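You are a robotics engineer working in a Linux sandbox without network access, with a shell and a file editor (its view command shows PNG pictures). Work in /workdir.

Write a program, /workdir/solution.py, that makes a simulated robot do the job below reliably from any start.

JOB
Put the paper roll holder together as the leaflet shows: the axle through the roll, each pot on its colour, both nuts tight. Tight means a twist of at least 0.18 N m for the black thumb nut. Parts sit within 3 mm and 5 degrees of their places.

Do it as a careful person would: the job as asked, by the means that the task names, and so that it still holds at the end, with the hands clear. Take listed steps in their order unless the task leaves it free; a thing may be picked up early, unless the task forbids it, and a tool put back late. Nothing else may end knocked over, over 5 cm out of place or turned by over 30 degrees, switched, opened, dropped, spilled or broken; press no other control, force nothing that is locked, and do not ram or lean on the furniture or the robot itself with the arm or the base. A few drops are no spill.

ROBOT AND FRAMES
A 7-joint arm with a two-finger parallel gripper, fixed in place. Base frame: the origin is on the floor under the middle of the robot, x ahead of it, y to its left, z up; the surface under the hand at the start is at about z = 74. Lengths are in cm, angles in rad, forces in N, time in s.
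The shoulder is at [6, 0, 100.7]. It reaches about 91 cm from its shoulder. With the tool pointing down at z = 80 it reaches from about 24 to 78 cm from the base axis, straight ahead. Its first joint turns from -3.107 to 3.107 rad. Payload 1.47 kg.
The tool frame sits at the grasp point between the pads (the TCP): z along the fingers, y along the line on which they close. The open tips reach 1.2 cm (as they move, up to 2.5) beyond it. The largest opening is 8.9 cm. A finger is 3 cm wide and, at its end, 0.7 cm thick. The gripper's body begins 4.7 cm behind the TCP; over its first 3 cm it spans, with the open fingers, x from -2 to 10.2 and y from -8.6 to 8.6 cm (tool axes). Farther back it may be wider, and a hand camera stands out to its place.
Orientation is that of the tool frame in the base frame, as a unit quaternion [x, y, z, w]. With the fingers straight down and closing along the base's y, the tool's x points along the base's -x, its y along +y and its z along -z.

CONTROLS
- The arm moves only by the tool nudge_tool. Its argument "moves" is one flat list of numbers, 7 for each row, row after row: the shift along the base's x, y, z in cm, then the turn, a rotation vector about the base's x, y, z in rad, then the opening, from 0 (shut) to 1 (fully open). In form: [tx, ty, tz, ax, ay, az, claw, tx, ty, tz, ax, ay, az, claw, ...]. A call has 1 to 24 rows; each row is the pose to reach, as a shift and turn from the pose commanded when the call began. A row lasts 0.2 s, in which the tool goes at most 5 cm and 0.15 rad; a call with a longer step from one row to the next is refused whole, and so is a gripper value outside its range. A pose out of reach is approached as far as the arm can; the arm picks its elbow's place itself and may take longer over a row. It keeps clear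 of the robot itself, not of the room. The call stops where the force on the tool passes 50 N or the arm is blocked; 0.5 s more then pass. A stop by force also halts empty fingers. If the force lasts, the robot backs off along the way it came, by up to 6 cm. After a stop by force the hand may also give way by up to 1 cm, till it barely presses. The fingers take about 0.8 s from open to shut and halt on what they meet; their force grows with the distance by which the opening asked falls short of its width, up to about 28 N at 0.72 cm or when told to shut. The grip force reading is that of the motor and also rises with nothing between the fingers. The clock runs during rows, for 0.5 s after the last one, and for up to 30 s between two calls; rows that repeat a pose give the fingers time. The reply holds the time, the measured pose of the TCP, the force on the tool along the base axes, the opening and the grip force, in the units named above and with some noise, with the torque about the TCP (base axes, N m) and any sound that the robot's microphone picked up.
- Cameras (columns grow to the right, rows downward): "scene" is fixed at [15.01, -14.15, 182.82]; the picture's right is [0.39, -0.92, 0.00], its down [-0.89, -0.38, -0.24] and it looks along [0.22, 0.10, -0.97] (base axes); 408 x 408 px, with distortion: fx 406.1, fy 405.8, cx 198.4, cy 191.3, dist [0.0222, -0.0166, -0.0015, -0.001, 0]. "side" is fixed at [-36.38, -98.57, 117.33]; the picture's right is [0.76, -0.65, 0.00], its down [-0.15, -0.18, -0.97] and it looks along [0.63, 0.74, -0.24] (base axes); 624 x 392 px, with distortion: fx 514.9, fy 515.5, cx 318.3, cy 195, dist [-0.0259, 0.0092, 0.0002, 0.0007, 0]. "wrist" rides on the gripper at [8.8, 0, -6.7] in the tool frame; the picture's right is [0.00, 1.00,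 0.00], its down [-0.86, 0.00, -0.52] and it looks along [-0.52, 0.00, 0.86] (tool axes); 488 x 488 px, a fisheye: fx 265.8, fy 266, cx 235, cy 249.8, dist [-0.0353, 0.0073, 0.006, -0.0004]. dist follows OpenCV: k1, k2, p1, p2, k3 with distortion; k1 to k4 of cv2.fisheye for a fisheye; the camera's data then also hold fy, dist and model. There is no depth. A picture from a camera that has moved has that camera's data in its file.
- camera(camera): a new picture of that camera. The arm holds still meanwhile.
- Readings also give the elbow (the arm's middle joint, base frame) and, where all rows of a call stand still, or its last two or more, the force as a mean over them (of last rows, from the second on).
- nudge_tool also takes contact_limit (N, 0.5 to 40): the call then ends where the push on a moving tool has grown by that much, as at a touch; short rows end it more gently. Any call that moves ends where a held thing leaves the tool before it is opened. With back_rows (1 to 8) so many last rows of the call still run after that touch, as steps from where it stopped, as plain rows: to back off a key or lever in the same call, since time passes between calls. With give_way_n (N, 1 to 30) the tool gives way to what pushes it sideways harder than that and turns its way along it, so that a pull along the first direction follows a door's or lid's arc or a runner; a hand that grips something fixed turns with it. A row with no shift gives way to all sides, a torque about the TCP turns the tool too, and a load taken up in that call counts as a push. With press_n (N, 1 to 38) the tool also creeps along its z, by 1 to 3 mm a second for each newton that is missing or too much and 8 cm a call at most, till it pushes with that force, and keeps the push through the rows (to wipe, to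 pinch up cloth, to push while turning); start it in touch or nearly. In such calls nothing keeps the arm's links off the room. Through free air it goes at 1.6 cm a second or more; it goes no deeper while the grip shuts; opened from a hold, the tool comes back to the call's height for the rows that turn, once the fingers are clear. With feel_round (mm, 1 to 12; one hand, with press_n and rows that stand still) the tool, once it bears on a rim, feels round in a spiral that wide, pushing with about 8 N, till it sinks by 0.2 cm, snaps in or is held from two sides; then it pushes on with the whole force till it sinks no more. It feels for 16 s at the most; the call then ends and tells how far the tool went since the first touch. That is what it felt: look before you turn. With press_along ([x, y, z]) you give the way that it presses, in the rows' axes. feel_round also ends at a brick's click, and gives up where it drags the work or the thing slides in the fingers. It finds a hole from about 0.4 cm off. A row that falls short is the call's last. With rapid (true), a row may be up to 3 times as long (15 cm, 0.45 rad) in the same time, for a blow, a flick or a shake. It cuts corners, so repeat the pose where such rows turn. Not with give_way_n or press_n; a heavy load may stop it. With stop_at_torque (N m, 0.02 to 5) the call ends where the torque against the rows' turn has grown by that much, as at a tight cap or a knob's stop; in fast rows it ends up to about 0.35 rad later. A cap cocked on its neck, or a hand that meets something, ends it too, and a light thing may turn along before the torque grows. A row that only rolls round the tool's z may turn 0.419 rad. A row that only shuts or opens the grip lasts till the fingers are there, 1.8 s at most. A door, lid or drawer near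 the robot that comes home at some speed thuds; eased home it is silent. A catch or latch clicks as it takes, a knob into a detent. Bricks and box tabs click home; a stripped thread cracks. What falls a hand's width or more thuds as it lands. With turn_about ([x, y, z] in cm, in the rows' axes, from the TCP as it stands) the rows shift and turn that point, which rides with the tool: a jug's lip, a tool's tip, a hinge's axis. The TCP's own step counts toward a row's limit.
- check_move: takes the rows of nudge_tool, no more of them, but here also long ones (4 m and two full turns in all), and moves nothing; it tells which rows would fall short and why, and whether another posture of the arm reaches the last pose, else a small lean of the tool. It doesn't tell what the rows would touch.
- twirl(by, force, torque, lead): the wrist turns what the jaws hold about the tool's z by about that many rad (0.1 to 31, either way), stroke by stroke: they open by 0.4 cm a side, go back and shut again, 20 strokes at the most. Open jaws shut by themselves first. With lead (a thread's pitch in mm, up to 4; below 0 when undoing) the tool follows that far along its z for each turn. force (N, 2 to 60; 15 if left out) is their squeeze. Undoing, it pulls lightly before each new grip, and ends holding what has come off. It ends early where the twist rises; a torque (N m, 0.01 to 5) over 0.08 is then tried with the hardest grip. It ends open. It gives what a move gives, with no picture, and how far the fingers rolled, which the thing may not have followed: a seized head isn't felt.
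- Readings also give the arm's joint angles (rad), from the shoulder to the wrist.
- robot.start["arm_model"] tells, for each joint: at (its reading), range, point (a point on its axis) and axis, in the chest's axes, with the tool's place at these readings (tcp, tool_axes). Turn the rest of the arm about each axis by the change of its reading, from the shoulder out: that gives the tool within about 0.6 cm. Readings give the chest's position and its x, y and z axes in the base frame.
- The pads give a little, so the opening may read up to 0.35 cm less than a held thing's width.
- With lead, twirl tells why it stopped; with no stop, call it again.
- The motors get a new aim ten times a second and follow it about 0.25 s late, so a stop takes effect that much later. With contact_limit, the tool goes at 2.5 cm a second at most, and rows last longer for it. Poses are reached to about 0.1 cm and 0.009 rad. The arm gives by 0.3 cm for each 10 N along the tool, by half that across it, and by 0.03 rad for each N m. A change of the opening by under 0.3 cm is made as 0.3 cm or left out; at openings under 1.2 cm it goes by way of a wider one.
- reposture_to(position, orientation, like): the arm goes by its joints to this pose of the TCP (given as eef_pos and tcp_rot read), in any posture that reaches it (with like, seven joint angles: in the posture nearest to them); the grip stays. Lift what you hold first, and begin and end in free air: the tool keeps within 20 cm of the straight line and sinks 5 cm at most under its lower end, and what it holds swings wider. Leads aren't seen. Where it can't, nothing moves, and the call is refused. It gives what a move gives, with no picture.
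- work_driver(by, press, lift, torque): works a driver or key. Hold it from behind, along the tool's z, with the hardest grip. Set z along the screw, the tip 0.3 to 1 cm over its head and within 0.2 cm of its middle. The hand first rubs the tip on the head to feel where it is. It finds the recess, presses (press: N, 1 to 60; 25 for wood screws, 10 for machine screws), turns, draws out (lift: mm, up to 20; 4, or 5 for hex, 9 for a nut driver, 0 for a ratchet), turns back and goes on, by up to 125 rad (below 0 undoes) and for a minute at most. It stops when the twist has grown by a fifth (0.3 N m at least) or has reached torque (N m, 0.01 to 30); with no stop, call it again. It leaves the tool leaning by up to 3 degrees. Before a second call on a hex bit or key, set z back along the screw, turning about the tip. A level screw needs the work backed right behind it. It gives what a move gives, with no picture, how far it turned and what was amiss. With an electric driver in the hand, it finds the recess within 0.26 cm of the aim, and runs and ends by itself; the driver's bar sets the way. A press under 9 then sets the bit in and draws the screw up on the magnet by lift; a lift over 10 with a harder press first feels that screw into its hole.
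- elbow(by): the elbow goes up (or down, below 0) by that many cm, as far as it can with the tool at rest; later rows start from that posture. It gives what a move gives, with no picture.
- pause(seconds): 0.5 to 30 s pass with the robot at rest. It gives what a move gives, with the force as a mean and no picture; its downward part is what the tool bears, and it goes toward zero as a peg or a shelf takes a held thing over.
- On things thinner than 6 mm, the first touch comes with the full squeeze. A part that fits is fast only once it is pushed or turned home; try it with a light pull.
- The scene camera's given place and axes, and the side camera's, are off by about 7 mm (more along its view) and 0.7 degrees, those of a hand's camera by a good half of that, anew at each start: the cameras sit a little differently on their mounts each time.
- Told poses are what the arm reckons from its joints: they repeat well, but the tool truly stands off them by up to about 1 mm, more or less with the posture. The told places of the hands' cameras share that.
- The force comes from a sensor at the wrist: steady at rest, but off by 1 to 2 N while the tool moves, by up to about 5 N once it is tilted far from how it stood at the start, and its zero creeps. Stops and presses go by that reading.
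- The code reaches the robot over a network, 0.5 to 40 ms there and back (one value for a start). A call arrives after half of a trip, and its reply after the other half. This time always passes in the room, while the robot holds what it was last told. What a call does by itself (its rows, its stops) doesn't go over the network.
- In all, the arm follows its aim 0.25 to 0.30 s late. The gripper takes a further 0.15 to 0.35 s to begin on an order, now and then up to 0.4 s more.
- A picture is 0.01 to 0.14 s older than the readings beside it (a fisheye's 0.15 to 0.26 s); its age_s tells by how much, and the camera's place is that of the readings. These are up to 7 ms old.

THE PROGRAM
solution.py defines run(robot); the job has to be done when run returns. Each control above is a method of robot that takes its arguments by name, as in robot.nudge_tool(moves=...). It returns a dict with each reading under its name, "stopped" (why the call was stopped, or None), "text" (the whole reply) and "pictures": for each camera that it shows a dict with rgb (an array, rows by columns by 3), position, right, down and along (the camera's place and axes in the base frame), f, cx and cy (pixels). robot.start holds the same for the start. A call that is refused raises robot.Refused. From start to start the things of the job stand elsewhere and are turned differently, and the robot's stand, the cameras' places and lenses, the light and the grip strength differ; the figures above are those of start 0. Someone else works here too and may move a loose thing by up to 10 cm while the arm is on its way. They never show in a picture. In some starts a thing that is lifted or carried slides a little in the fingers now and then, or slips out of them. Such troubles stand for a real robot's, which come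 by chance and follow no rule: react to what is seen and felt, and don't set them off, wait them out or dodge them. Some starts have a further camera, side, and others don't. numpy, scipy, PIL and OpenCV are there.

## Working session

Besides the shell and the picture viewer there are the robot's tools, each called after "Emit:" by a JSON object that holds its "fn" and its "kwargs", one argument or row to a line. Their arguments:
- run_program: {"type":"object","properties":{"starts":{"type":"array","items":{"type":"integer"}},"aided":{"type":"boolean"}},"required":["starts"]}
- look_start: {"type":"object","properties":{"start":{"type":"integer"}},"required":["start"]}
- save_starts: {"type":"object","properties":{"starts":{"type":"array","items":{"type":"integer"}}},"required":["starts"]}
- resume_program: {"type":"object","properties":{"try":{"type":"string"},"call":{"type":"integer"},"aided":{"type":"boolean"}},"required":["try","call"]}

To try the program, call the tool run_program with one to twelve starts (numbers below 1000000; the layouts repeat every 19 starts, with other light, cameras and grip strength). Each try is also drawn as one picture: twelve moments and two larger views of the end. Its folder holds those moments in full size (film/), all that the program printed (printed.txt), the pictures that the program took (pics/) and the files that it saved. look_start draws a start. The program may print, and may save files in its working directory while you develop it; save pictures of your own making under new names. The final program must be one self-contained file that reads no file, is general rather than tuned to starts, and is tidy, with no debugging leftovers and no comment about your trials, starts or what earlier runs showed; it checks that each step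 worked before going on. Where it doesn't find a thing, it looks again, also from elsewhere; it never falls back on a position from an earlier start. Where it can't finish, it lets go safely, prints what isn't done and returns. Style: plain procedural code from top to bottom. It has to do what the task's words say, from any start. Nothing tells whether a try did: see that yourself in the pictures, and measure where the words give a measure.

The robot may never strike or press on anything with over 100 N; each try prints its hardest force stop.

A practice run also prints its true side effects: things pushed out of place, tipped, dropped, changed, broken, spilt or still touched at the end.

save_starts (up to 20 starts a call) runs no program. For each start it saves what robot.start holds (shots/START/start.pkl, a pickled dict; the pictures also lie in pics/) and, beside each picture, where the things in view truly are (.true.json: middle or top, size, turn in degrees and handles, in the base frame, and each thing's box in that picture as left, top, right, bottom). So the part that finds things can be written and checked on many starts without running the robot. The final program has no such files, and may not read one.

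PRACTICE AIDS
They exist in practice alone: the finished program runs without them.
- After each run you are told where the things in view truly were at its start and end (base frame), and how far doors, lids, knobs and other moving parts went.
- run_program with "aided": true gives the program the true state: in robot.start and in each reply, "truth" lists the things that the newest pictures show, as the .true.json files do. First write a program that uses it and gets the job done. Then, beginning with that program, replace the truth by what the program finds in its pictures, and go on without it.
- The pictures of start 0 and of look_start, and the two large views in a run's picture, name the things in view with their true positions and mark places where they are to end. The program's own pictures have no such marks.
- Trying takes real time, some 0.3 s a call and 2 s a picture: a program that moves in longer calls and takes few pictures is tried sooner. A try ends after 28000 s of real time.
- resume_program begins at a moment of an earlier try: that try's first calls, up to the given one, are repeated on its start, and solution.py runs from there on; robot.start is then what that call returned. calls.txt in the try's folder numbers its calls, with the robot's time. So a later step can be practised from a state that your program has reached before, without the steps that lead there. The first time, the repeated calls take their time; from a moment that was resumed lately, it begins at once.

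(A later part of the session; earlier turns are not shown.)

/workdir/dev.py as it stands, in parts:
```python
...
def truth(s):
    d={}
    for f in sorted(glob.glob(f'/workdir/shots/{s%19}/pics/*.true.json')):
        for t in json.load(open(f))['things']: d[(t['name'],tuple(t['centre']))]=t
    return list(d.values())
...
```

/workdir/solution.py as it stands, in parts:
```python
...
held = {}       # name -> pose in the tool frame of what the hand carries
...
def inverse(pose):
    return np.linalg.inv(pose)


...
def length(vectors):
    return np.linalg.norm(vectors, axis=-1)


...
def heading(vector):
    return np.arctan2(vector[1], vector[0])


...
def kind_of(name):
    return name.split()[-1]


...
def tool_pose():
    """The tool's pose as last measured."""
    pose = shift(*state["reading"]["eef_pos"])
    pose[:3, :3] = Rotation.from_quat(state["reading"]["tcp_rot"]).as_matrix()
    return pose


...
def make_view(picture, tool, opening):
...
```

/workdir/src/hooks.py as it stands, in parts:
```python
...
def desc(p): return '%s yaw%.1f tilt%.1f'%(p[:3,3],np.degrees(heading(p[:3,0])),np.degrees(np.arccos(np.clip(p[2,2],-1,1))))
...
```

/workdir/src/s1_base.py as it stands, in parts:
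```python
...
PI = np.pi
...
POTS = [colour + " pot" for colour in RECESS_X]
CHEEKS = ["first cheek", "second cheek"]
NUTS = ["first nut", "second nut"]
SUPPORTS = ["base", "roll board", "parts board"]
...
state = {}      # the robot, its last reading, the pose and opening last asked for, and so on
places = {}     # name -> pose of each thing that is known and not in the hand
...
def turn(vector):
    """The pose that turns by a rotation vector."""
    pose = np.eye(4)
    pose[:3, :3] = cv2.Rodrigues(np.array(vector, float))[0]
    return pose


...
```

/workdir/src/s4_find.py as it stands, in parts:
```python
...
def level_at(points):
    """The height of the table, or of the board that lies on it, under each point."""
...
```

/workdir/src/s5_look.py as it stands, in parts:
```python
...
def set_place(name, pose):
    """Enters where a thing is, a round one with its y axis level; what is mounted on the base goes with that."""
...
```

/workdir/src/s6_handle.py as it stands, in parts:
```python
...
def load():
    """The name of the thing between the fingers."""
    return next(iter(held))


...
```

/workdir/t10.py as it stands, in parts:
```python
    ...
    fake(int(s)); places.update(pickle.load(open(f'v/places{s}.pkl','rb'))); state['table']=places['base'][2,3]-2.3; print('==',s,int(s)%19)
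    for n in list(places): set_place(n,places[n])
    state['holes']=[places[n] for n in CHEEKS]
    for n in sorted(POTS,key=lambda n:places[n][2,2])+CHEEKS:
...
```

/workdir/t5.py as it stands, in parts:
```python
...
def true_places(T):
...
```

```bash
cd /workdir; export OMP_NUM_THREADS=1; python3 - <<'EOF'
s=open('t10.py').read()
s=s.replace("""    for n in list(places): set_place(n,places[n])
""","""    T=pickle.load(open(f'runs/013_start{s}/truth.pkl','rb')); P=true_places(T); dz=state['table']-74
    for n in NUTS+CHEEKS: 
        if n in places: del places[n]
    for n,p in P.items():
        if n in places and n in POTS: places[n][:3,3]=p[:3,3]
        else: places[n]=p
        places[n][2,3]+=dz
        if n in NUTS and places[n][2,3]-level_at(p[None,:3,3])[0]>1: places[n]=places[n]@turn(PI/2*X); print('on edge',desc(places[n]))
    for n in SUPPORTS[1:]: places[n][2,3]=state['table']+1.8
    for n in list(places): set_place(n,places[n])
""")
open('t10.py','w').write(s)
EOF
(python3 t10.py 21 22 24 25 27 > o1.txt 2>&1 &  python3 t10.py 30 31 33 36 37 > o2.txt 2>&1; wait); cat o1.txt o2.txt | grep -v 'pot w 5.0 \[ *-*0\.  -*0\.   1.1\].*lean0.*lean0 0.0' | grep -v 'cheek w 1.6.*lean0.*lean0 0.[01]' | cut -c1-150
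```

```text
== 21 2
   green pot w 5.0 [-0.69 -0.    1.5 ] take [44.33 37.84 77.42] hd136 lean30 put [27.88 51.93 79.4 ] hd68 lean60 1.1 0.7s
   axle w 1.6 [ 2.25 -0.    2.9 ] take [11.54 66.15 78.95] hd46 lean30 put [-1.52 64.45 79.35] hd46 lean30 0.6 0.3s
   roll w 5.6 [-1.45 -0.    0.99] take [ 6.85 73.11 78.54] hd-134 lean15 put [33.2  46.77 81.59] hd53 lean15 0.3 0.2s
   bar w 2.2 [-2.   0.   1.5] take [20.39 65.24 78.56] hd46 lean0 put [40.44 41.75 79.01] hd53 lean0 0.0 0.1s
   first nut w 2.76 [0.  0.  2.1] take [47.9  15.4  78.46] hd17 lean0 put [31.66 30.09 80.71] hd53 lean0 0.0 0.2s
      range (np.float64(-2.7), np.float64(2.7))
   second nut w 2.76 [0.  0.  2.1] take [53.4   2.4  78.46] hd-3 lean0 put [46.81 50.23 80.71] hd83 lean0 0.0 0.3s
      range (np.float64(-2.7), np.float64(-0.5))
== 22 3
on edge [ 25.7  -11.2   75.47] yaw53.0 tilt90.0
   axle w 1.6 [ 2.25 -0.    2.9 ] take [39.4  42.54 78.95] hd1 lean30 put [29.   50.56 79.35] hd1 lean30 0.6 0.1s
   roll w 5.6 [-1.5  0.   0.6] take [44.2  50.83 78.57] hd1 lean0 put [46.34 12.88 81.62] hd89 lean0 0.1 0.1s
   bar w 2.2 [-2.   0.   1.5] take [45.   35.63 78.57] hd1 lean0 put [37.54 13.47 79.02] hd89 lean0 0.1 0.1s
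   first nut NO PLAN [ 25.7  -11.2   75.47] yaw8.0 tilt90.0 0.0s
      (pick for rearranging) 2.76 [ 26.13 -11.53  77.49] hd-37 lean15
      put on parts board [ 38.1  -30.69  76.77] yaw-1.9 tilt0.0
      0.9s
   first nut w 2.76 [0.  0.  2.1] take [ 38.1  -30.69  78.87] hd-47 lean0 put [37.4  -1.13 80.71] hd-1 lean0 0.0 0.1s
      range (np.float64(-2.7), np.float64(2.7))
   second nut w 2.76 [0.  0.  2.1] take [ 28.6  -18.7   78.47] hd-46 lean0 put [37.64 24.06 80.72] hd29 lean0 0.0 0.1s
      range (np.float64(-2.7), np.float64(2.7))
== 24 5
   green pot NO PLAN [ 49.3 -23.5  78.5] yaw93.0 tilt157.9 0.0s
      (pick for rearranging) 5.0 [ 49.32 -23.95  78.85] hd-87 lean8
      put on base [46.4  11.13 78.76] yaw-32.4 tilt90.0
      1.5s
   green pot w 5.0 [ 0.4  -0.    1.79] take [47.34 12.61 79.31] hd-123 lean60 put [36.33 11.19 79.74] hd13 lean30 0.5 0.4s
   axle w 1.6 [ 2.25 -0.    2.9 ] take [43.13 41.83 78.89] hd8 lean30 put [31.73 48.49 79.29] hd8 lean30 0.6 0.2s
   roll w 5.6 [-1.5  0.   0.6] take [46.79 50.61 78.5 ] hd8 lean0 put [43.3   8.76 81.55] hd88 lean0 0.1 0.1s
   bar w 2.2 [-2.   0.   1.5] take [49.48 35.58 78.5 ] hd8 lean0 put [52.12  8.89 78.95] hd88 lean0 0.1 0.1s
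   first nut w 2.76 [0.  0.  2.1] take [ 36.9 -34.3  78.4] hd-54 lean0 put [51.51 -5.7  80.66] hd-2 lean0 0.0 0.1s
      range (np.float64(-2.7), np.float64(2.7))
   second nut w 2.76 [0.  0.  2.1] take [ 27.8 -37.1  76.6] hd-61 lean0 put [52.55 19.48 80.64] hd28 lean0 0.0 0.1s
      range (np.float64(-2.7), np.float64(2.7))
== 25 6
   blue pot w 5.0 [-0.69 -0.    1.5 ] take [ 65.05 -36.27  77.38] hd-177 lean30 put [37.1   7.98 79.37] hd82 lean60 1.1 0.6s
   yellow pot NO PLAN [ 65.6  -55.    76.43] yaw-37.7 tilt90.0 0.4s
      (pick for rearranging) 5.0 [ 64.53 -54.17  77.38] hd-38 lean30
      put on base [45.65 -6.94 78.78] yaw-128.2 tilt90.0
      1.5s
   yellow pot w 5.0 [-0.69 -0.    1.5 ] take [44.59 -6.11 79.73] hd142 lean30 put [34.86 -5.81 79.37] hd67 lean60 1.1 0.5s
   axle w 1.6 [ 2.25 -0.    2.9 ] take [43.91 31.04 78.91] hd-4 lean30 put [34.23 39.96 79.31] hd-4 lean30 0.6 0.2s
   roll w 5.6 [-1.5  0.   0.6] take [49.4  38.9  78.53] hd-4 lean0 put [43.47 -1.07 81.57] hd82 lean0 0.1 0.1s
   bar w 2.2 [-2.   0.   1.5] take [48.8  23.76 78.53] hd-4 lean0 put [52.25 -1.84 78.96] hd82 lean0 0.1 0.1s
   first nut w 2.76 [0.  0.  2.1] take [ 50.4  -36.4   78.43] hd-36 lean0 put [ 50.16 -16.28  80.66] hd-23 lean0 0.0 0.1s
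      range (np.float64(-2.7), np.float64(2.7))
   second nut w 2.76 [0.  0.  2.1] take [ 31.1  -48.9   78.43] hd-60 lean0 put [53.77  8.66 80.66] hd7 lean0 0.0 0.1s
      range (np.float64(-2.7), np.float64(2.7))
== 27 8
on edge [ 29.1  -32.9   75.32] yaw177.0 tilt90.0
on edge [ 30.8  -10.5   75.32] yaw76.0 tilt90.0
   second cheek w 1.6 [ 0.26 -0.    0.97] take [ 52.7  -14.3   79.82] hd175 lean15 put [48.13  1.18 80.31] hd-6 lean15 0.3 0.3s
   axle w 1.6 [ 2.25 -0.    2.9 ] take [42.53 47.09 78.91] hd7 lean30 put [31.3  53.93 79.31] hd7 lean30 0.6 0.1s
   roll w 5.6 [-1.5  0.   0.6] take [46.39 55.78 78.52] hd7 lean0 put [49.64 14.59 81.57] hd84 lean0 0.1 0.1s
   bar w 2.2 [-2.   0.   1.5] take [48.89 40.84 78.52] hd7 lean0 put [40.95 16.07 78.95] hd84 lean0 0.1 0.1s
   first nut NO PLAN [ 29.1  -32.9   75.32] yaw132.0 tilt90.0 0.0s
      (pick for rearranging) 2.76 [ 29.02 -34.47  76.92] hd87 lean15
      put on parts board [ 42.41 -27.78  76.72] yaw174.8 tilt0.0
      2.6s
   first nut w 2.76 [0.  0.  2.1] take [ 42.41 -27.78  78.82] hd-35 lean0 put [42.13 26.6  80.66] hd39 lean0 0.0 0.1s
      range (np.float64(-2.7), np.float64(2.7))
   second nut NO PLAN [ 30.8  -10.5   75.32] yaw31.0 tilt90.0 0.0s
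      (pick for rearranging) 2.76 [ 29.61 -10.72  77.2 ] hd166 lean15
      put on parts board [ 42.41 -27.78  76.72] yaw174.8 tilt0.0
      6.3s
   second nut w 2.76 [0.  0.  2.1] take [ 42.41 -27.78  78.82] hd-35 lean0 put [39.32  1.56 80.63] hd9 lean0 0.0 0.1s
      range (np.float64(-2.7), np.float64(2.7))
== 30 11
   green pot NO PLAN [53.6  11.3  78.53] yaw135.8 tilt152.5 0.0s
      (pick for rearranging) 5.0 [54.45 10.48 78.56] hd136 lean48
      put on base [24.69 39.72 78.79] yaw-47.3 tilt89.8
      3.1s
   green pot w 5.0 [ 0.57 -0.    1.67] take [23.53 38.65 79.57] hd43 lean45 put [37.39 42.17 79.57] hd103 lean45 0.8 0.2s
   red pot w 5.0 [ 0.57 -0.    1.67] take [65.43  3.64 77.2 ] hd-52 lean45 put [28.84 51.66 79.58] hd-2 lean45 0.9 0.2s
   blue pot w 5.0 [-0.69 -0.    1.5 ] take [71.67 30.77 77.38] hd-147 lean30 put [41.62 35.62 79.35] hd43 lean60 1.4 0.8s
   yellow pot w 5.0 [-0.57 -0.    1.67] take [74.5  20.97 79.18] hd34 lean15 put [33.34 45.98 79.58] hd133 lean45 0.9 0.5s
   second cheek w 5.6 [ 0.  -0.   2.5] take [54.7  26.7  81.33] hd-52 lean0 put [37.76 30.01 81.82] hd133 lean0 0.1 0.4s
   axle w 1.6 [ 2.25 -0.    2.9 ] take [ 7.31 61.1  78.91] hd50 lean30 put [-5.61 58.51 79.31] hd50 lean30 0.6 0.2s
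   roll w 5.6 [-1.5  0.   0.6] take [ 4.16 70.15 78.53] hd50 lean0 put [28.6  39.93 81.58] hd133 lean0 0.1 0.1s
   bar w 2.2 [-2.   0.   1.5] take [16.19 60.83 78.53] hd50 lean0 put [21.79 34.32 78.99] hd133 lean0 0.1 0.1s
   first nut w 2.76 [0.  0.  2.1] take [54.8   2.6  78.43] hd-0 lean0 put [31.7  23.6  80.68] hd43 lean0 0.0 0.1s
      range (np.float64(-2.7), np.float64(2.7))
   second nut w 2.76 [0.  0.  2.1] take [53.1  -5.   76.63] hd-11 lean0 put [14.6  42.11 80.69] hd73 lean0 0.0 0.1s
      range (np.float64(-2.7), np.float64(2.7))
== 31 12
on edge [42.   30.4  75.34] yaw-132.0 tilt90.0
   yellow pot w 5.0 [-0.69 -0.    1.5 ] take [67.17 37.83 77.4 ] hd-140 lean30 put [34.16 56.89 79.4 ] hd59 lean60 1.1 0.4s
   blue pot w 5.0 [-0.4  -0.    0.99] take [71.92 29.69 78.45] hd33 lean8 put [44.29 47.56 79.12] hd44 lean30 0.5 0.1s
   second cheek w 5.6 [ 0.  -0.   2.5] take [52.9  31.7  81.34] hd-46 lean0 put [39.98 41.29 81.85] hd134 lean0 0.1 0.5s
   axle w 1.6 [ 2.25 -0.    2.9 ] take [ 6.61 68.52 78.93] hd52 lean30 put [-6.13 65.4  79.33] hd52 lean30 0.6 0.3s
   roll w 5.6 [-1.45 -0.    0.99] take [ 1.28 74.9  78.52] hd-128 lean15 put [30.47 51.09 81.57] hd134 lean15 0.3 0.1s
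   bar w 2.2 [-2.   0.   1.5] take [15.43 68.38 78.54] hd52 lean0 put [23.92 45.21 78.96] hd134 lean0 0.1 0.1s
   first nut w 2.76 [0.  0.  2.1] take [63.4  17.9  78.44] hd19 lean0 put [34.09 34.74 80.66] hd44 lean0 0.0 0.1s
      range (np.float64(-2.7), np.float64(2.7))
   second nut NO PLAN [42.   30.4  75.34] yaw-177.0 tilt90.0 0.0s
      (pick for rearranging) 2.76 [41.19 31.13 77.07] hd-42 lean15
      put on parts board [52.32 10.92 76.74] yaw44.4 tilt0.0
      3.1s
   second nut w 2.76 [0.  0.  2.1] take [52.32 10.92 78.84] hd14 lean0 put [16.54 52.82 80.66] hd74 lean0 0.0 0.1s
      range (np.float64(-2.7), np.float64(2.7))
== 33 14
on edge [ 41.7  -24.6   75.33] yaw-2.0 tilt90.0
   yellow pot w 5.0 [-0.21 -0.    1.07] take [ 58.24 -49.15  79.62] hd-41 lean15 put [51.37  2.72 79.11] hd-1 lean15 0.3 0.1s
   axle w 1.6 [ 2.25 -0.    2.9 ] take [43.73 30.81 78.91] hd-7 lean30 put [34.5  40.17 79.31] hd-7 lean30 0.6 0.1s
   roll w 5.6 [-1.5  0.   0.6] take [49.59 38.32 78.53] hd-7 lean0 put [43.77 -2.17 81.58] hd-91 lean0 0.1 0.1s
   bar w 2.2 [-2.   0.   1.5] take [48.19 23.16 78.53] hd-7 lean0 put [34.97 -2.53 78.96] hd-91 lean0 0.1 0.1s
   first nut NO PLAN [ 41.7  -24.6   75.33] yaw-47.0 tilt90.0 0.0s
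      (pick for rearranging) 2.76 [ 41.74 -23.52  77.06] hd-92 lean15
      put on parts board [ 35.67 -45.3   76.73] yaw178.1 tilt0.0
      1.5s
   first nut w 2.76 [0.  0.  2.1] take [ 35.67 -45.3   78.83] hd-62 lean0 put [ 34.81 -13.13  80.66] hd-31 lean0 0.0 0.1s
      range (np.float64(-2.7), np.float64(2.7))
   second nut w 2.76 [0.  0.  2.1] take [ 33.5  -32.6   78.43] hd-45 lean0 put [35.19 12.07 80.67] hd29 lean0 0.0 0.1s
      range (np.float64(-2.7), np.float64(2.7))
== 36 17
on edge [56.9 -1.  75.3] yaw-13.0 tilt90.0
   blue pot NO PLAN [61.  36.2 78.5] yaw-90.0 tilt180.0 0.0s
      (pick for rearranging) 5.0 [60.72 36.68 78.66] hd120 lean30
      put on base [38.37 42.41 78.76] yaw-46.3 tilt90.1
      0.9s
   blue pot w 5.0 [-0.69 -0.    1.5 ] take [39.35 43.34 79.71] hd44 lean30 put [50.03 44.23 79.34] hd59 lean60 1.1 0.2s
   red pot w 5.0 [ 0.57 -0.    1.67] take [66.81  2.83 77.18] hd-41 lean45 put [35.23 60.23 79.55] hd179 lean45 0.9 0.3s
   axle w 1.6 [ 2.25 -0.    2.9 ] take [10.56 64.26 78.89] hd51 lean30 put [-2.22 61.45 79.29] hd51 lean30 0.6 0.2s
   roll w 5.6 [-1.45  0.    0.21] take [ 7.25 73.15 78.48] hd51 lean15 put [36.85 48.35 81.53] hd134 lean15 0.3 0.1s
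   bar w 2.2 [-2.   0.   1.5] take [19.36 64.05 78.5 ] hd51 lean0 put [30.03 42.73 78.95] hd134 lean0 0.1 0.1s
   first nut w 2.76 [0.  0.  2.1] take [47.1 14.1 78.4] hd14 lean0 put [22.71 50.4  80.64] hd74 lean0 0.0 0.1s
      range (np.float64(-2.7), np.float64(2.7))
   second nut NO PLAN [56.9 -1.  75.3] yaw-58.0 tilt90.0 0.0s
      (pick for rearranging) 2.76 [56.66 -2.02 77.12] hd77 lean30
      put on parts board [57.19  8.87 76.71] yaw48.6 tilt0.0
      0.5s
   second nut w 2.76 [0.  0.  2.1] take [57.19  8.87 78.81] hd4 lean0 put [40.13 32.19 80.66] hd44 lean0 0.0 0.1s
      range (np.float64(-2.7), np.float64(2.7))
== 37 18
   yellow pot w 5.0 [ 0.57 -0.    1.67] take [73.1  16.92 77.18] hd-40 lean45 put [22.45 44.51 79.57] hd75 lean45 0.8 0.3s
   red pot w 5.0 [ 0.57 -0.    1.67] take [64.62  5.02 77.18] hd-36 lean45 put [16.55 38.78 79.56] hd-180 lean45 0.9 0.7s
   axle w 1.6 [ 2.25 -0.    2.9 ] take [ 8.13 58.57 78.88] hd41 lean30 put [-4.94 58.01 79.28] hd41 lean30 0.6 0.4s
   roll w 5.6 [-1.5  0.   0.6] take [ 6.53 67.98 78.5 ] hd41 lean0 put [31.17 41.95 81.55] hd45 lean0 0.0 0.1s
   bar w 2.2 [-2.   0.   1.5] take [16.81 56.81 78.5 ] hd41 lean0 put [37.77 36.11 78.94] hd45 lean0 0.0 0.1s
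   first nut w 2.76 [0.  0.  2.1] take [40.4 11.1 78.4] hd18 lean0 put [45.24 43.63 80.64] hd45 lean0 0.0 0.1s
      range (np.float64(-2.7), np.float64(-0.2999999999999998))
   second nut w 2.76 [0.  0.  2.1] take [45.4  9.3 78.4] hd15 lean0 put [27.48 25.74 80.63] hd45 lean0 0.0 0.1s
      range (np.float64(-2.7), np.float64(2.7))
```

```bash
cd /workdir; cat > src/hooks.py <<'EOF'


np.set_printoptions(precision=2,suppress=True,linewidth=200)
import pickle,time as _time,traceback as _tb
LOG=open('log.txt','w'); _n=[0,0]; _T={}
def log(*a):
    LOG.write('[%d t%.0f c%.0f] '%(_n[1],state['reading']['time'],_time.process_time())+' '.join(str(x) for x in a)+'\n'); LOG.flush()
def desc(p): return '%s yaw%.1f tilt%.1f'%(p[:3,3],np.degrees(heading(p[:3,0])),np.degrees(np.arccos(np.clip(p[2,2],-1,1))))
def tdesc(t): return '%s hd%.0f lean%.0f'%(t[:3,3],np.degrees(heading(t[:3,0])),np.degrees(np.arccos(-t[2,2].clip(-1,1))))
_KEY={'base':'holder base','leaflet':'leaflet','bar':'guide bar','roll':'drawing','axle':'axle','board':'board','cheek':'cheek','nut':'nut'}
def terr(n,p):
    T=[t for t in state.get('truth') or [] if (n.split()[0]+' crayon' if 'pot' in n else _KEY[kind_of(n)]) in t['name']]
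    if not T: return ''
    t=min(T,key=lambda t:length(np.array(t['centre'])-p[:3,3]))
    return 'ERR%s y%s t%s'%(p[:3,3]-t['centre'],t['yaw'],t['tilt'])
_command=command
def command(control,aim,**a):
    s=_command(control,aim,**a); _n[1]+=1; r=state['reading']
    LOG.write('   . %d %s %s t%.0f %s F%s M%s w%.2f j%.2f %s\n'%(_n[1],control,{k:v for k,v in a.items() if k not in('moves','position','like','orientation')} or '',r['time'],np.array(r['eef_pos']),np.array(r['contact_force']),np.array(r['moment']),r['opening'],r['joint angles'][6],(r['stopped'] or '')+(' || '+r['text'].split('chest axes')[-1][55:600].replace('\n',' | ') if control=='twirl' or 'feel_round' in a or 'sound' in r['text'] or 'microphone' in r['text'] else ''))); LOG.flush(); return s
def take_view():
    state["reading"] = state["robot"].pause(seconds=0.5)
    r=state["robot"].camera(camera="wrist"); _n[1]+=2
    d=dict(state['reading']); d.update(r); d.update(places=dict(places),held=dict(held),state={k:(list(v) if isinstance(v,list) else v) for k,v in state.items() if k not in('robot','reading','truth')},mount=state['mount'],table=state['table'],calibrated=state['calibrated'])
    pickle.dump(d,open('v%03d.pkl'%_n[0],'wb')); LOG.write('   . %d view v%03d\n'%(_n[1],_n[0])); _n[0]+=1
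    state['truth']=r.get('truth')
    return make_view(r["pictures"]["wrist"], tool_pose(), state["reading"]["opening"])
def _wrap(name,after=None,before=None):
    f=globals()[name]
    def g(*a,**k):
        if before: before(*a,**k)
        r=f(*a,**k)
        if after: after(r,*a,**k)
        return r
    globals()[name]=g
def _snap(tag):
    pickle.dump(dict(places=dict(places),held=dict(held),state={k:v for k,v in state.items() if k not in('robot','reading','truth')}),open('state%04d.pkl'%_n[1],'wb')); log('==== STEP',tag)
_last={}
_wrap('refine',lambda r,n,*a,**k:_last.update(share=r[1]))
_wrap('survey',lambda r:[log('survey',n,desc(p)) for n,p in places.items()])
_wrap('measure',lambda r,n,g:log('measure',n,r,'%.2f'%_last.get('share',0),*((desc(places[n]),terr(n,places[n])) if r else (desc(g),))))
_wrap('recheck',lambda r,n,v:log(' recheck',n,r,desc(places[n]),terr(n,places[n])) if n in('base','roll') or not r else 0)
_wrap('regauge',lambda r,v:log(' regauge',load(),held[load()][:3,3],terr(load(),v['tool']@held[load()])))
_wrap('pick',None,lambda n,g,w,t:log('pick',n,w,g[:3,3],tdesc(t)))
_wrap('bring',lambda r,*a,**k:log('brought',load(),tdesc(r)))
_wrap('lower',lambda r,*a:log('lower short %.2f'%r))
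_wrap('sink',lambda r,*a:log('sink',r))
_wrap('travel',lambda r,g:0 if r else log(' travel failed',tdesc(g)))
_wrap('axle_in',lambda r,roll,*a:log('axle_in',None if r is None else ((inverse(roll)@r)[:3,3],terr('axle',r))))
_wrap('free_turn',lambda r,*a:log('free_turn',r[1:]))
for _f in ('rearrange','free_hand','release','inspect','feed_axle','push_axle','screw_down'): _wrap(_f,None,lambda *a,_f=_f:log(_f,*a[:1]))
for _f in ('mount','mount_roll','mount_nut'): _wrap(_f,lambda r,n:log('DONE',n) if r else 0,_snap)
_print=print
def print(*a): log('PRINT',*a); _print(*a)
_run=run
def run(robot):
    try: _run(robot)
    except Exception: log(_tb.format_exc()); raise
EOF
cat > mk.sh <<'EOF'
#!/bin/bash
cd /workdir
cat src/s[1-9]_*.py src/hooks.py > solution.py
if [ -n "$1" ]; then python3 - "$1" <<'PY' >> solution.py
import sys,pickle,base64
b=base64.b64encode(open(sys.argv[1],'rb').read()).decode()
print('''import base64
_S=pickle.loads(base64.b64decode(%r))
def survey():
    places.update(_S['places']); held.update(_S['held']); state.update(_S['state']); state['aim']=tool_pose()
'''%b)
PY
fi
python3 -c "import ast;ast.parse(open('solution.py').read())"
EOF
chmod +x mk.sh; ./mk.sh; python3 -m pyflakes solution.py 2>/dev/null | head; wc solution.py
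```

```text
 1786 10806 83021 solution.py
```

Emit:
{"fn": "run_program", "kwargs": {
  "starts": [28,22,29],
  "aided": true
}}

```text
start 28: the program ran to its end; ended at 2532 s after 1700 calls; force stops 0; side effects: none; picture: runs/015_start28/film.png
truly, at the start (base frame, cm): roll holder base middle [41.4, 13.5, 76.1], turned -90.0 degrees; slotted holder cheek middle [35.5, -10.7, 78.9], turned -91.0 degrees; slotted holder cheek middle [46.5, -10.9, 78.9], turned -91.0 degrees; green crayon pot middle [26.0, -11.5, 78.6], turned -49.0 degrees; red crayon pot middle [38.4, -22.8, 78.6], turned 137.0 degrees; blue crayon pot middle [49.4, -17.4, 78.6], turned 4.0 degrees; yellow crayon pot middle [51.8, -26.0, 78.6], turned 150.0 degrees; drawing paper roll middle [41.3, 53.3, 78.0], turned -5.0 degrees; wooden roll axle middle [40.5, 45.1, 77.6], turned -5.0 degrees; paper guide bar middle [39.9, 38.1, 77.1], turned -5.0 degrees; black thumb nut middle [32.3, -17.4, 76.4], turned -91.0 degrees; black thumb nut middle [34.1, -6.0, 76.4], turned -101.0 degrees; paper roll holder leaflet middle [69.7, 12.0, 87.3], turned -87.0 degrees; holder parts board middle [40.3, -18.3, 74.9], turned -91.0 degrees
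truly, at the end (base frame, cm): roll holder base middle [41.3, 13.6, 76.1], turned -90.0 degrees; slotted holder cheek middle [41.2, 1.6, 79.1], turned 90.0 degrees; slotted holder cheek middle [41.4, 25.6, 79.1], turned -90.0 degrees; green crayon pot middle [49.0, 10.0, 78.1], turned 17.0 degrees; red crayon pot middle [49.0, 24.1, 78.1], turned -141.0 degrees; blue crayon pot middle [48.8, 3.1, 78.1], turned 73.0 degrees; yellow crayon pot middle [48.9, 17.0, 78.1], turned -134.0 degrees; drawing paper roll middle [41.3, 53.3, 78.0], turned -5.0 degrees; wooden roll axle middle [40.6, 45.1, 77.6], turned -5.0 degrees; paper guide bar middle [39.9, 38.1, 77.1], turned -5.0 degrees; black thumb nut middle [32.3, -17.4, 76.4], turned -91.0 degrees; black thumb nut middle [34.1, -6.0, 76.4], turned -101.0 degrees; paper roll board middle [40.6, 46.1, 75.6], turned -95.0 degrees
Setback: the axle did not get to its place
Setback: the axle did not get to its place
Setback: the axle did not get to its place
Setback: the axle did not get to its place
Setback: the axle did not get to its place
Setback: the axle did not get to its place
Setback: the axle did not get to its place
Setback: the axle did not get to its place
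Setback: the axle did not get to its place
Setback: the axle did not get to its place
Setback: the axle did not get to its place
Setback: the axle did not get to its place
Setback: the axle did not get to its place
Setback: the axle did not get to its place
Setback: the axle did not get to its place
Stopped: giving up on the roll
Not done: axle, roll, bar, first nut, second nut

start 22: the program ran to its end; ended at 1046 s after 685 calls; force stops 0; side effects: holder axle on the floor; picture: runs/015_start22/film.png
truly, at the start (base frame, cm): roll holder base middle [46.3, 11.3, 76.1], turned -91.0 degrees; slotted holder cheek middle [36.5, -16.2, 78.9], turned -92.0 degrees; slotted holder cheek middle [47.5, -16.6, 78.9], turned -92.0 degrees; green crayon pot middle [40.5, -22.7, 78.6], turned -7.0 degrees; red crayon pot middle [42.5, -35.7, 78.6], turned -121.0 degrees; blue crayon pot middle [52.1, -23.1, 78.6], turned 7.0 degrees; yellow crayon pot middle [50.7, -34.2, 78.6], turned 14.0 degrees; drawing paper roll middle [42.7, 50.8, 78.0], turned 1.0 degrees; wooden roll axle middle [42.8, 42.6, 77.6], turned 1.0 degrees; paper guide bar middle [43.0, 35.6, 77.1], turned 1.0 degrees; black thumb nut middle [25.7, -11.2, 75.5], turned 53.0 degrees; black thumb nut middle [28.6, -18.7, 76.4], turned -46.0 degrees; holder parts board middle [41.3, -23.8, 74.9], turned -92.0 degrees
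truly, at the end (base frame, cm): roll holder base middle [46.0, 10.9, 76.1], turned -91.0 degrees; slotted holder cheek middle [46.1, 22.9, 79.1], turned -90.0 degrees; slotted holder cheek middle [45.8, -1.1, 79.1], turned 90.0 degrees; green crayon pot middle [53.5, 7.4, 78.1], turned 81.0 degrees; red crayon pot middle [53.7, 21.4, 78.1], turned -34.0 degrees; blue crayon pot middle [53.5, 0.4, 78.1], turned 55.0 degrees; yellow crayon pot middle [53.5, 14.3, 78.1], turned 104.0 degrees; drawing paper roll middle [42.5, 50.8, 78.0], turned 1.0 degrees; wooden roll axle middle [46.6, 102.0, 0.8], turned -98.0 degrees; paper guide bar middle [43.0, 35.7, 77.1], turned 1.0 degrees; black thumb nut middle [25.7, -11.2, 75.5], turned 53.0 degrees; black thumb nut middle [28.6, -18.7, 76.4], turned -46.0 degrees; paper roll board middle [42.8, 43.6, 75.6], turned -89.0 degrees
Setback: the green pot has moved
Setback: the axle did not get to its place
Setback: the axle did not get to its place
Setback: there is no room to take hold of the axle
Setback: there is no room to take hold of the axle
Setback: there is no room to take hold of the axle
Setback: there is no room to take hold of the axle
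Setback: there is no room to take hold of the axle
Setback: there is no room to take hold of the axle
Setback: there is no room to take hold of the axle
Setback: there is no room to take hold of the axle
Setback: there is no room to take hold of the axle
Setback: there is no room to take hold of the axle
Setback: there is no room to take hold of the axle
Setback: there is no room to take hold of the axle
Setback: there is no room to take hold of the axle
Stopped: giving up on the roll
Not done: axle, roll, bar, first nut, second nut

start 29: the program ran to its end; ended at 2601 s after 1732 calls; force stops 0; side effects: none; picture: runs/015_start29/film.png
truly, at the start (base frame, cm): roll holder base middle [29.7, 42.1, 76.1], turned 46.0 degrees; slotted holder cheek middle [41.4, 22.1, 78.9], turned -44.0 degrees; slotted holder cheek middle [49.0, 30.1, 78.9], turned -44.0 degrees; green crayon pot middle [35.8, 16.2, 78.6], turned 16.0 degrees; red crayon pot middle [53.4, 24.9, 78.6], turned 133.0 degrees; blue crayon pot middle [56.8, 33.8, 78.6], turned 103.0 degrees; yellow crayon pot middle [69.6, 22.8, 78.6], turned 15.0 degrees; drawing paper roll middle [-2.7, 77.1, 78.0], turned 36.0 degrees; wooden roll axle middle [2.1, 70.4, 77.6], turned 36.0 degrees; paper guide bar middle [6.2, 64.8, 77.1], turned 36.0 degrees; black thumb nut middle [40.4, 27.1, 76.4], turned -135.0 degrees; black thumb nut middle [50.1, 16.4, 76.4], turned 102.0 degrees; holder parts board middle [50.3, 20.5, 74.9], turned -44.0 degrees; paper roll holder leaflet middle [47.7, 65.4, 87.3], turned -45.0 degrees
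truly, at the end (base frame, cm): roll holder base middle [29.8, 41.9, 76.1], turned 46.0 degrees; slotted holder cheek middle [21.4, 33.3, 79.1], turned 46.0 degrees; slotted holder cheek middle [38.1, 50.5, 79.1], turned -134.0 degrees; green crayon pot middle [26.7, 49.8, 78.1], turned 66.0 degrees; red crayon pot middle [17.0, 39.7, 78.1], turned -153.0 degrees; blue crayon pot middle [31.6, 54.8, 78.1], turned 135.0 degrees; yellow crayon pot middle [21.8, 44.7, 78.1], turned 76.0 degrees; drawing paper roll middle [-2.7, 77.1, 78.0], turned 36.0 degrees; wooden roll axle middle [2.2, 70.5, 77.6], turned 36.0 degrees; paper guide bar middle [6.2, 64.8, 77.1], turned 36.0 degrees; black thumb nut middle [40.4, 27.1, 76.4], turned -135.0 degrees; black thumb nut middle [50.1, 16.4, 76.4], turned 102.0 degrees; paper roll board middle [1.5, 71.2, 75.6], turned -54.0 degrees; plain wall middle [10.6, 67.2, 57.8], turned 135.0 degrees; plain wall middle [2.8, 75.0, 57.8], turned 135.0 degrees
Setback: the axle did not get to its place
Setback: the axle did not get to its place
Setback: the axle did not get to its place
Setback: the axle did not get to its place
Setback: the axle did not get to its place
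Setback: the axle did not get to its place
Setback: the axle did not get to its place
Setback: the axle did not get to its place
Setback: the axle did not get to its place
Setback: the axle did not get to its place
Setback: the axle did not get to its place
Setback: the axle did not get to its place
Setback: the axle did not get to its place
Setback: the axle did not get to its place
Setback: the axle did not get to its place
Stopped: giving up on the roll
Not done: axle, roll, bar, first nut, second nut
```

```bash
cd /workdir; ls runs/015_start28 | grep -v '^v[0-9]' | head -20; grep -v '^   \. ' runs/015_start28/log.txt | head -130 | cut -c1-170
```

```text
calls.txt
film
film.png
log.txt
pics
printed.txt
solution.py
state0049.pkl
state0080.pkl
state0087.pkl
state0123.pkl
state0130.pkl
state0160.pkl
state0167.pkl
state0199.pkl
state0206.pkl
state0237.pkl
state0244.pkl
state0274.pkl
state0302.pkl
[49 t82 c84] survey base [41.37 13.5  76.24] yaw-89.9 tilt0.1
[49 t82 c84] survey leaflet [69.64 12.64 73.63] yaw3.0 tilt0.0
[49 t82 c84] survey bar [39.87 38.1  77.03] yaw175.1 tilt0.0
[49 t82 c84] survey roll [41.24 53.23 78.01] yaw-5.0 tilt0.0
[49 t82 c84] survey roll board [40.57 46.07 75.77] yaw175.0 tilt0.0
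[49 t82 c84] survey axle [40.63 45.28 77.29] yaw175.1 tilt0.0
[49 t82 c84] survey parts board [ 40.32 -18.32  75.76] yaw-1.0 tilt0.0
[49 t82 c84] survey red pot [ 38.43 -22.92  78.67] yaw102.5 tilt0.0
[49 t82 c84] survey yellow pot [ 51.78 -26.02  78.7 ] yaw-12.7 tilt0.0
[49 t82 c84] survey green pot [ 25.95 -11.58  78.68] yaw154.8 tilt0.0
[49 t82 c84] survey blue pot [ 49.32 -17.5   78.35] yaw164.9 tilt0.0
[49 t82 c84] survey first cheek [ 46.45 -10.92  78.92] yaw-91.1 tilt0.0
[49 t82 c84] survey second cheek [ 35.45 -10.74  78.94] yaw-91.2 tilt0.0
[49 t82 c84] survey first nut [ 32.35 -17.47  76.51] yaw-38.4 tilt0.0
[49 t82 c84] survey second nut [ 2.28 16.54 75.43] yaw-148.9 tilt90.0
[49 t82 c84] ==== STEP green pot
[57 t122 c89] measure green pot True 0.55 [ 25.97 -11.54  78.56] yaw-35.5 tilt0.0 ERR[-0.03 -0.04 -0.04] y-49.0 t0
[57 t122 c89] pick green pot 5.0 [ 0.21 -0.    1.07] [ 26.03 -11.59  79.65] hd-36 lean15
[69 t142 c89]  regauge green pot [ 0.21 -0.    1.07] ERR[-0.15  0.14 -0.05] y-49.0 t0
[75 t150 c90]  regauge green pot [ 0.21 -0.    1.07] ERR[-0.1  -0.03 -0.04] y17.0 t0
[75 t150 c90]  recheck base True [41.3  13.42 76.24] yaw-89.8 tilt0.1 ERR[-0.1  -0.08  0.14] y-90.0 t0
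[76 t151 c90] brought green pot [48.99  9.98 79.12] hd30 lean15
[78 t155 c90] lower short 0.02
[78 t155 c90] sink True
[78 t155 c90] release
[80 t158 c90] ==== STEP green pot
[87 t165 c91]  recheck base True [41.36 13.45 76.24] yaw-89.9 tilt0.0 ERR[-0.04 -0.05  0.14] y-90.0 t0
[87 t165 c96] measure green pot True 0.65 [49.02  9.94 78.16] yaw-85.9 tilt0.0 ERR[ 0.02 -0.06  0.06] y17.0 t0
[87 t165 c96] DONE green pot
[87 t165 c96] ==== STEP blue pot
[95 t186 c102] measure blue pot True 0.55 [ 49.43 -17.51  78.56] yaw-68.7 tilt0.0 ERR[ 0.03 -0.11 -0.04] y4.0 t0
[95 t186 c102] pick blue pot 5.0 [ 0.  -0.   1.1] [ 49.43 -17.51  79.66] hd-24 lean0
[107 t205 c103]  regauge blue pot [ 0.  -0.   1.1] ERR[-0.05  0.05  0.06] y3.0 t0
[112 t211 c104]  regauge blue pot [0.07 0.   1.22] ERR[ 0.04  0.03 -0.08] y72.0 t0
[112 t211 c104]  recheck base True [41.35 13.44 76.24] yaw-89.9 tilt0.1 ERR[-0.05 -0.06  0.14] y-90.0 t0
[117 t215 c105]  regauge blue pot [0.07 0.   1.22] ERR[-0.03  0.01 -0.1 ] y72.0 t4
[117 t215 c105]  recheck base True [41.34 13.42 76.24] yaw-89.9 tilt0.1 ERR[-0.06 -0.08  0.14] y-90.0 t0
[118 t217 c105] brought blue pot [48.97  2.94 79.25] hd45 lean4
[120 t221 c105] lower short 0.33
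[121 t230 c105] sink True
[121 t230 c105] release
[123 t233 c105] ==== STEP blue pot
[130 t240 c106]  recheck base True [41.24 13.51 76.24] yaw-90.1 tilt0.0 ERR[-0.06 -0.09  0.14] y-90.0 t0
[130 t240 c108] measure blue pot True 0.71 [48.79  3.09 78.16] yaw159.8 tilt0.0 ERR[-0.01 -0.01  0.06] y73.0 t0
[130 t240 c108] DONE blue pot
[130 t240 c108] ==== STEP yellow pot
[137 t252 c109] measure yellow pot True 0.82 [ 51.76 -26.04  78.56] yaw-166.4 tilt0.0 ERR[-0.04 -0.04 -0.04] y150.0 t0
[137 t252 c109] pick yellow pot 5.0 [ 0.  -0.   1.1] [ 51.76 -26.04  79.66] hd-31 lean0
[149 t266 c109]  regauge yellow pot [ 0.  -0.   1.1] ERR[-0.    0.02 -0.05] y150.0 t0
[155 t272 c110]  regauge yellow pot [ 0.  -0.   1.1] ERR[ 0.03 -0.01 -0.03] y-134.0 t0
[155 t272 c110]  recheck base True [41.28 13.49 76.24] yaw-90.0 tilt0.0 ERR[-0.02 -0.11  0.14] y-90.0 t0
[156 t273 c110] brought yellow pot [48.89 16.98 79.14] hd45 lean0
[158 t277 c110] lower short 0.02
[158 t277 c110] sink True
[158 t277 c110] release
[160 t280 c110] ==== STEP yellow pot
[167 t287 c111]  recheck base True [41.29 13.5  76.24] yaw-90.1 tilt0.0 ERR[-0.01 -0.1   0.14] y-90.0 t0
[167 t287 c111] measure yellow pot True 0.87 [48.92 16.92 78.13] yaw-67.0 tilt0.0 ERR[ 0.02 -0.08  0.03] y-134.0 t0
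[167 t287 c111] DONE yellow pot
[167 t287 c111] ==== STEP red pot
[175 t303 c115] measure red pot True 0.80 [ 38.46 -22.9   78.57] yaw-97.7 tilt0.0 ERR[ 0.06 -0.1  -0.03] y137.0 t0
[175 t303 c115] pick red pot 5.0 [ 0.  -0.   1.1] [ 38.46 -22.9   79.67] hd-38 lean0
[187 t320 c115]  regauge red pot [ 0.  -0.   1.1] ERR[-0.06  0.06 -0.05] y137.0 t0
[194 t330 c116]  regauge red pot [ 0.  -0.   1.1] ERR[-0.08 -0.06  0.04] y-141.0 t0
[194 t330 c116]  recheck base True [41.29 13.5  76.24] yaw-90.1 tilt0.0 ERR[-0.01 -0.1   0.14] y-90.0 t0
[195 t331 c116] brought red pot [48.9  24.   79.14] hd45 lean0
[197 t335 c116] lower short 0.06
[197 t335 c116] sink True
[197 t335 c116] release
[199 t338 c116] ==== STEP red pot
[206 t345 c117]  recheck base True [41.3  13.52 76.24] yaw-90.1 tilt0.0 ERR[-0.   -0.08  0.14] y-90.0 t0
[206 t345 c117] measure red pot True 0.83 [48.95 23.97 78.11] yaw-81.5 tilt0.0 ERR[-0.05 -0.13  0.01] y-141.0 t0
[206 t345 c117] DONE red pot
[206 t345 c117] ==== STEP first cheek
[213 t355 c119] measure first cheek True 0.87 [ 46.47 -10.96  78.86] yaw-90.6 tilt0.0 ERR[-0.03 -0.06 -0.04] y-91.0 t0
[213 t355 c120] pick first cheek 1.6 [-0. -0.  1.] [ 46.47 -10.96  79.86] hd-1 lean0
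[225 t368 c120]  regauge first cheek [-0. -0.  1.] ERR[-0.07 -0.03 -0.06] y-91.0 t0
[231 t376 c121]  regauge first cheek [-0. -0.  1.] ERR[-0.05  0.04 -0.01] y-90.0 t0
[231 t376 c121]  recheck base True [41.27 13.55 76.24] yaw-90.0 tilt0.1 ERR[-0.03 -0.05  0.14] y-90.0 t0
[232 t377 c121] brought first cheek [41.28 25.55 80.34] hd-0 lean0
[234 t380 c121] lower short 0.99
[235 t383 c121] sink True
[235 t383 c121] release
[237 t386 c121] ==== STEP first cheek
[244 t393 c122]  recheck base True [41.3  13.54 76.24] yaw-90.1 tilt0.1 ERR[ 0.   -0.06  0.14] y-90.0 t0
[244 t393 c122] measure first cheek True 0.84 [41.34 25.48 79.05] yaw-89.7 tilt0.0 ERR[-0.06 -0.12 -0.05] y-90.0 t0
[244 t393 c122] DONE first cheek
[244 t393 c122] ==== STEP second cheek
[250 t402 c124] measure second cheek True 0.87 [ 35.45 -10.78  78.87] yaw-90.9 tilt0.0 ERR[-0.05 -0.08 -0.03] y-91.0 t0
[250 t402 c124] pick second cheek 1.6 [ 0. -0.  1.] [ 35.45 -10.78  79.87] hd179 lean0
[263 t419 c125]  regauge second cheek [ 0. -0.  1.] ERR[ 0.14 -0.04 -0.03] y-91.0 t0
[268 t425 c125]  regauge second cheek [ 0. -0.  1.] ERR[-0.09  0.03 -0.05] y90.0 t0
[268 t425 c125]  recheck base True [41.24 13.53 76.24] yaw-90.1 tilt0.1 ERR[-0.06 -0.07  0.14] y-90.0 t0
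[269 t426 c125] brought second cheek [41.22  1.53 80.35] hd-0 lean0
[271 t430 c125] lower short 1.02
[272 t433 c125] sink True
[272 t433 c125] release
[274 t435 c125] ==== STEP second cheek
[281 t442 c126]  recheck base True [41.25 13.54 76.24] yaw-90.1 tilt0.1 ERR[-0.05 -0.06  0.14] y-90.0 t0
[281 t442 c127] measure second cheek True 0.91 [41.22  1.51 79.04] yaw90.0 tilt0.0 ERR[ 0.02 -0.09 -0.06] y90.0 t0
[281 t442 c127] pick second cheek 1.6 [ 0. -0.  1.] [41.22  1.51 80.04] hd0 lean0
[293 t457 c127]  regauge second cheek [ 0. -0.  1.] ERR[-0.1   0.02 -0.02] y90.0 t0
[296 t459 c127]  regauge second cheek [ 0. -0.  1.] ERR[-0.07  0.03 -0.03] y90.0 t0
[296 t459 c127]  recheck base True [41.23 13.53 76.24] yaw-90.1 tilt0.1 ERR[-0.07 -0.07  0.14] y-90.0 t0
[297 t460 c128] brought second cheek [41.21  1.53 80.35] hd-0 lean0
[299 t463 c128] lower short 1.01
[300 t466 c128] sink True
[300 t466 c128] release
[302 t469 c128] ==== STEP second cheek
[309 t476 c128]  recheck base True [41.25 13.53 76.24] yaw-90.1 tilt0.0 ERR[-0.05 -0.07  0.14] y-90.0 t0
[309 t476 c129] measure second cheek True 0.92 [41.2   1.55 79.34] yaw89.2 tilt0.0 ERR[ 0.   -0.05  0.24] y90.0 t0
[309 t476 c129] DONE second cheek
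[309 t476 c129] ==== STEP roll
[317 t488 c130] measure roll True 0.92 [41.22 53.16 77.97] yaw-4.9 tilt0.0 ERR[-0.08 -0.14 -0.03] y-5.0 t0
[323 t495 c131]  recheck roll True [41.22 53.19 77.97] yaw-4.9 tilt0.0 ERR[-0.08 -0.11 -0.03] y-5.0 t0
[323 t495 c131] measure axle True 0.82 [40.75 45.03 77.57] yaw175.0 tilt0.0 ERR[ 0.25 -0.07 -0.03] y-5.0 t0
[323 t495 c131] feed_axle
[323 t495 c131] pick axle 1.6 [ 2.25 -0.    2.9 ] [37.36 45.32 78.96] hd-5 lean30
[336 t511 c131]  regauge axle [ 2.25 -0.    2.9 ] ERR[ 0.17 -0.05 -0.04] y-5.0 t0
[340 t517 c132]  regauge axle [ 2.25 -0.    2.9 ] ERR[ 0.2   0.04 -0.07] y-5.0 t0
[340 t517 c132]  recheck roll False [41.22 53.19 77.97] yaw-4.9 tilt0.0 ERR[-0.08 -0.11 -0.03] y-5.0 t0
[349 t529 c133] measure roll True 0.82 [41.26 53.25 77.97] yaw-5.0 tilt0.0 ERR[-0.04 -0.05 -0.03] y-5.0 t0
[355 t540 c134]  regauge axle [ 2.25 -0.    2.9 ] ERR[ 0.22  0.01 -0.01] y-5.0 t0
[355 t540 c134]  recheck roll False [41.26 53.25 77.97] yaw-5.0 tilt0.0 ERR[-0.04 -0.05 -0.03] y-5.0 t0
[364 t553 c136] measure roll True 0.77 [41.28 53.22 77.97] yaw-5.0 tilt0.0 ERR[-0.02 -0.08 -0.03] y-5.0 t0
[370 t564 c136]  regauge axle [ 2.25 -0.    2.9 ] ERR[ 0.2   0.01 -0.04] y-5.0 t0
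[370 t564 c136]  recheck roll False [41.28 53.22 77.97] yaw-5.0 tilt0.0 ERR[-0.02 -0.08 -0.03] y-5.0 t0
[379 t577 c137] measure roll True 0.80 [41.26 53.22 77.97] yaw-5.0 tilt0.0 ERR[-0.04 -0.08 -0.03] y-5.0 t0
[385 t588 c138]  regauge axle [ 2.25 -0.    2.9 ] ERR[ 0.14 -0.01  0.01] y-5.0 t0
[385 t588 c138]  recheck roll False [41.26 53.22 77.97] yaw-5.0 tilt0.0 ERR[-0.04 -0.08 -0.03] y-5.0 t0
```

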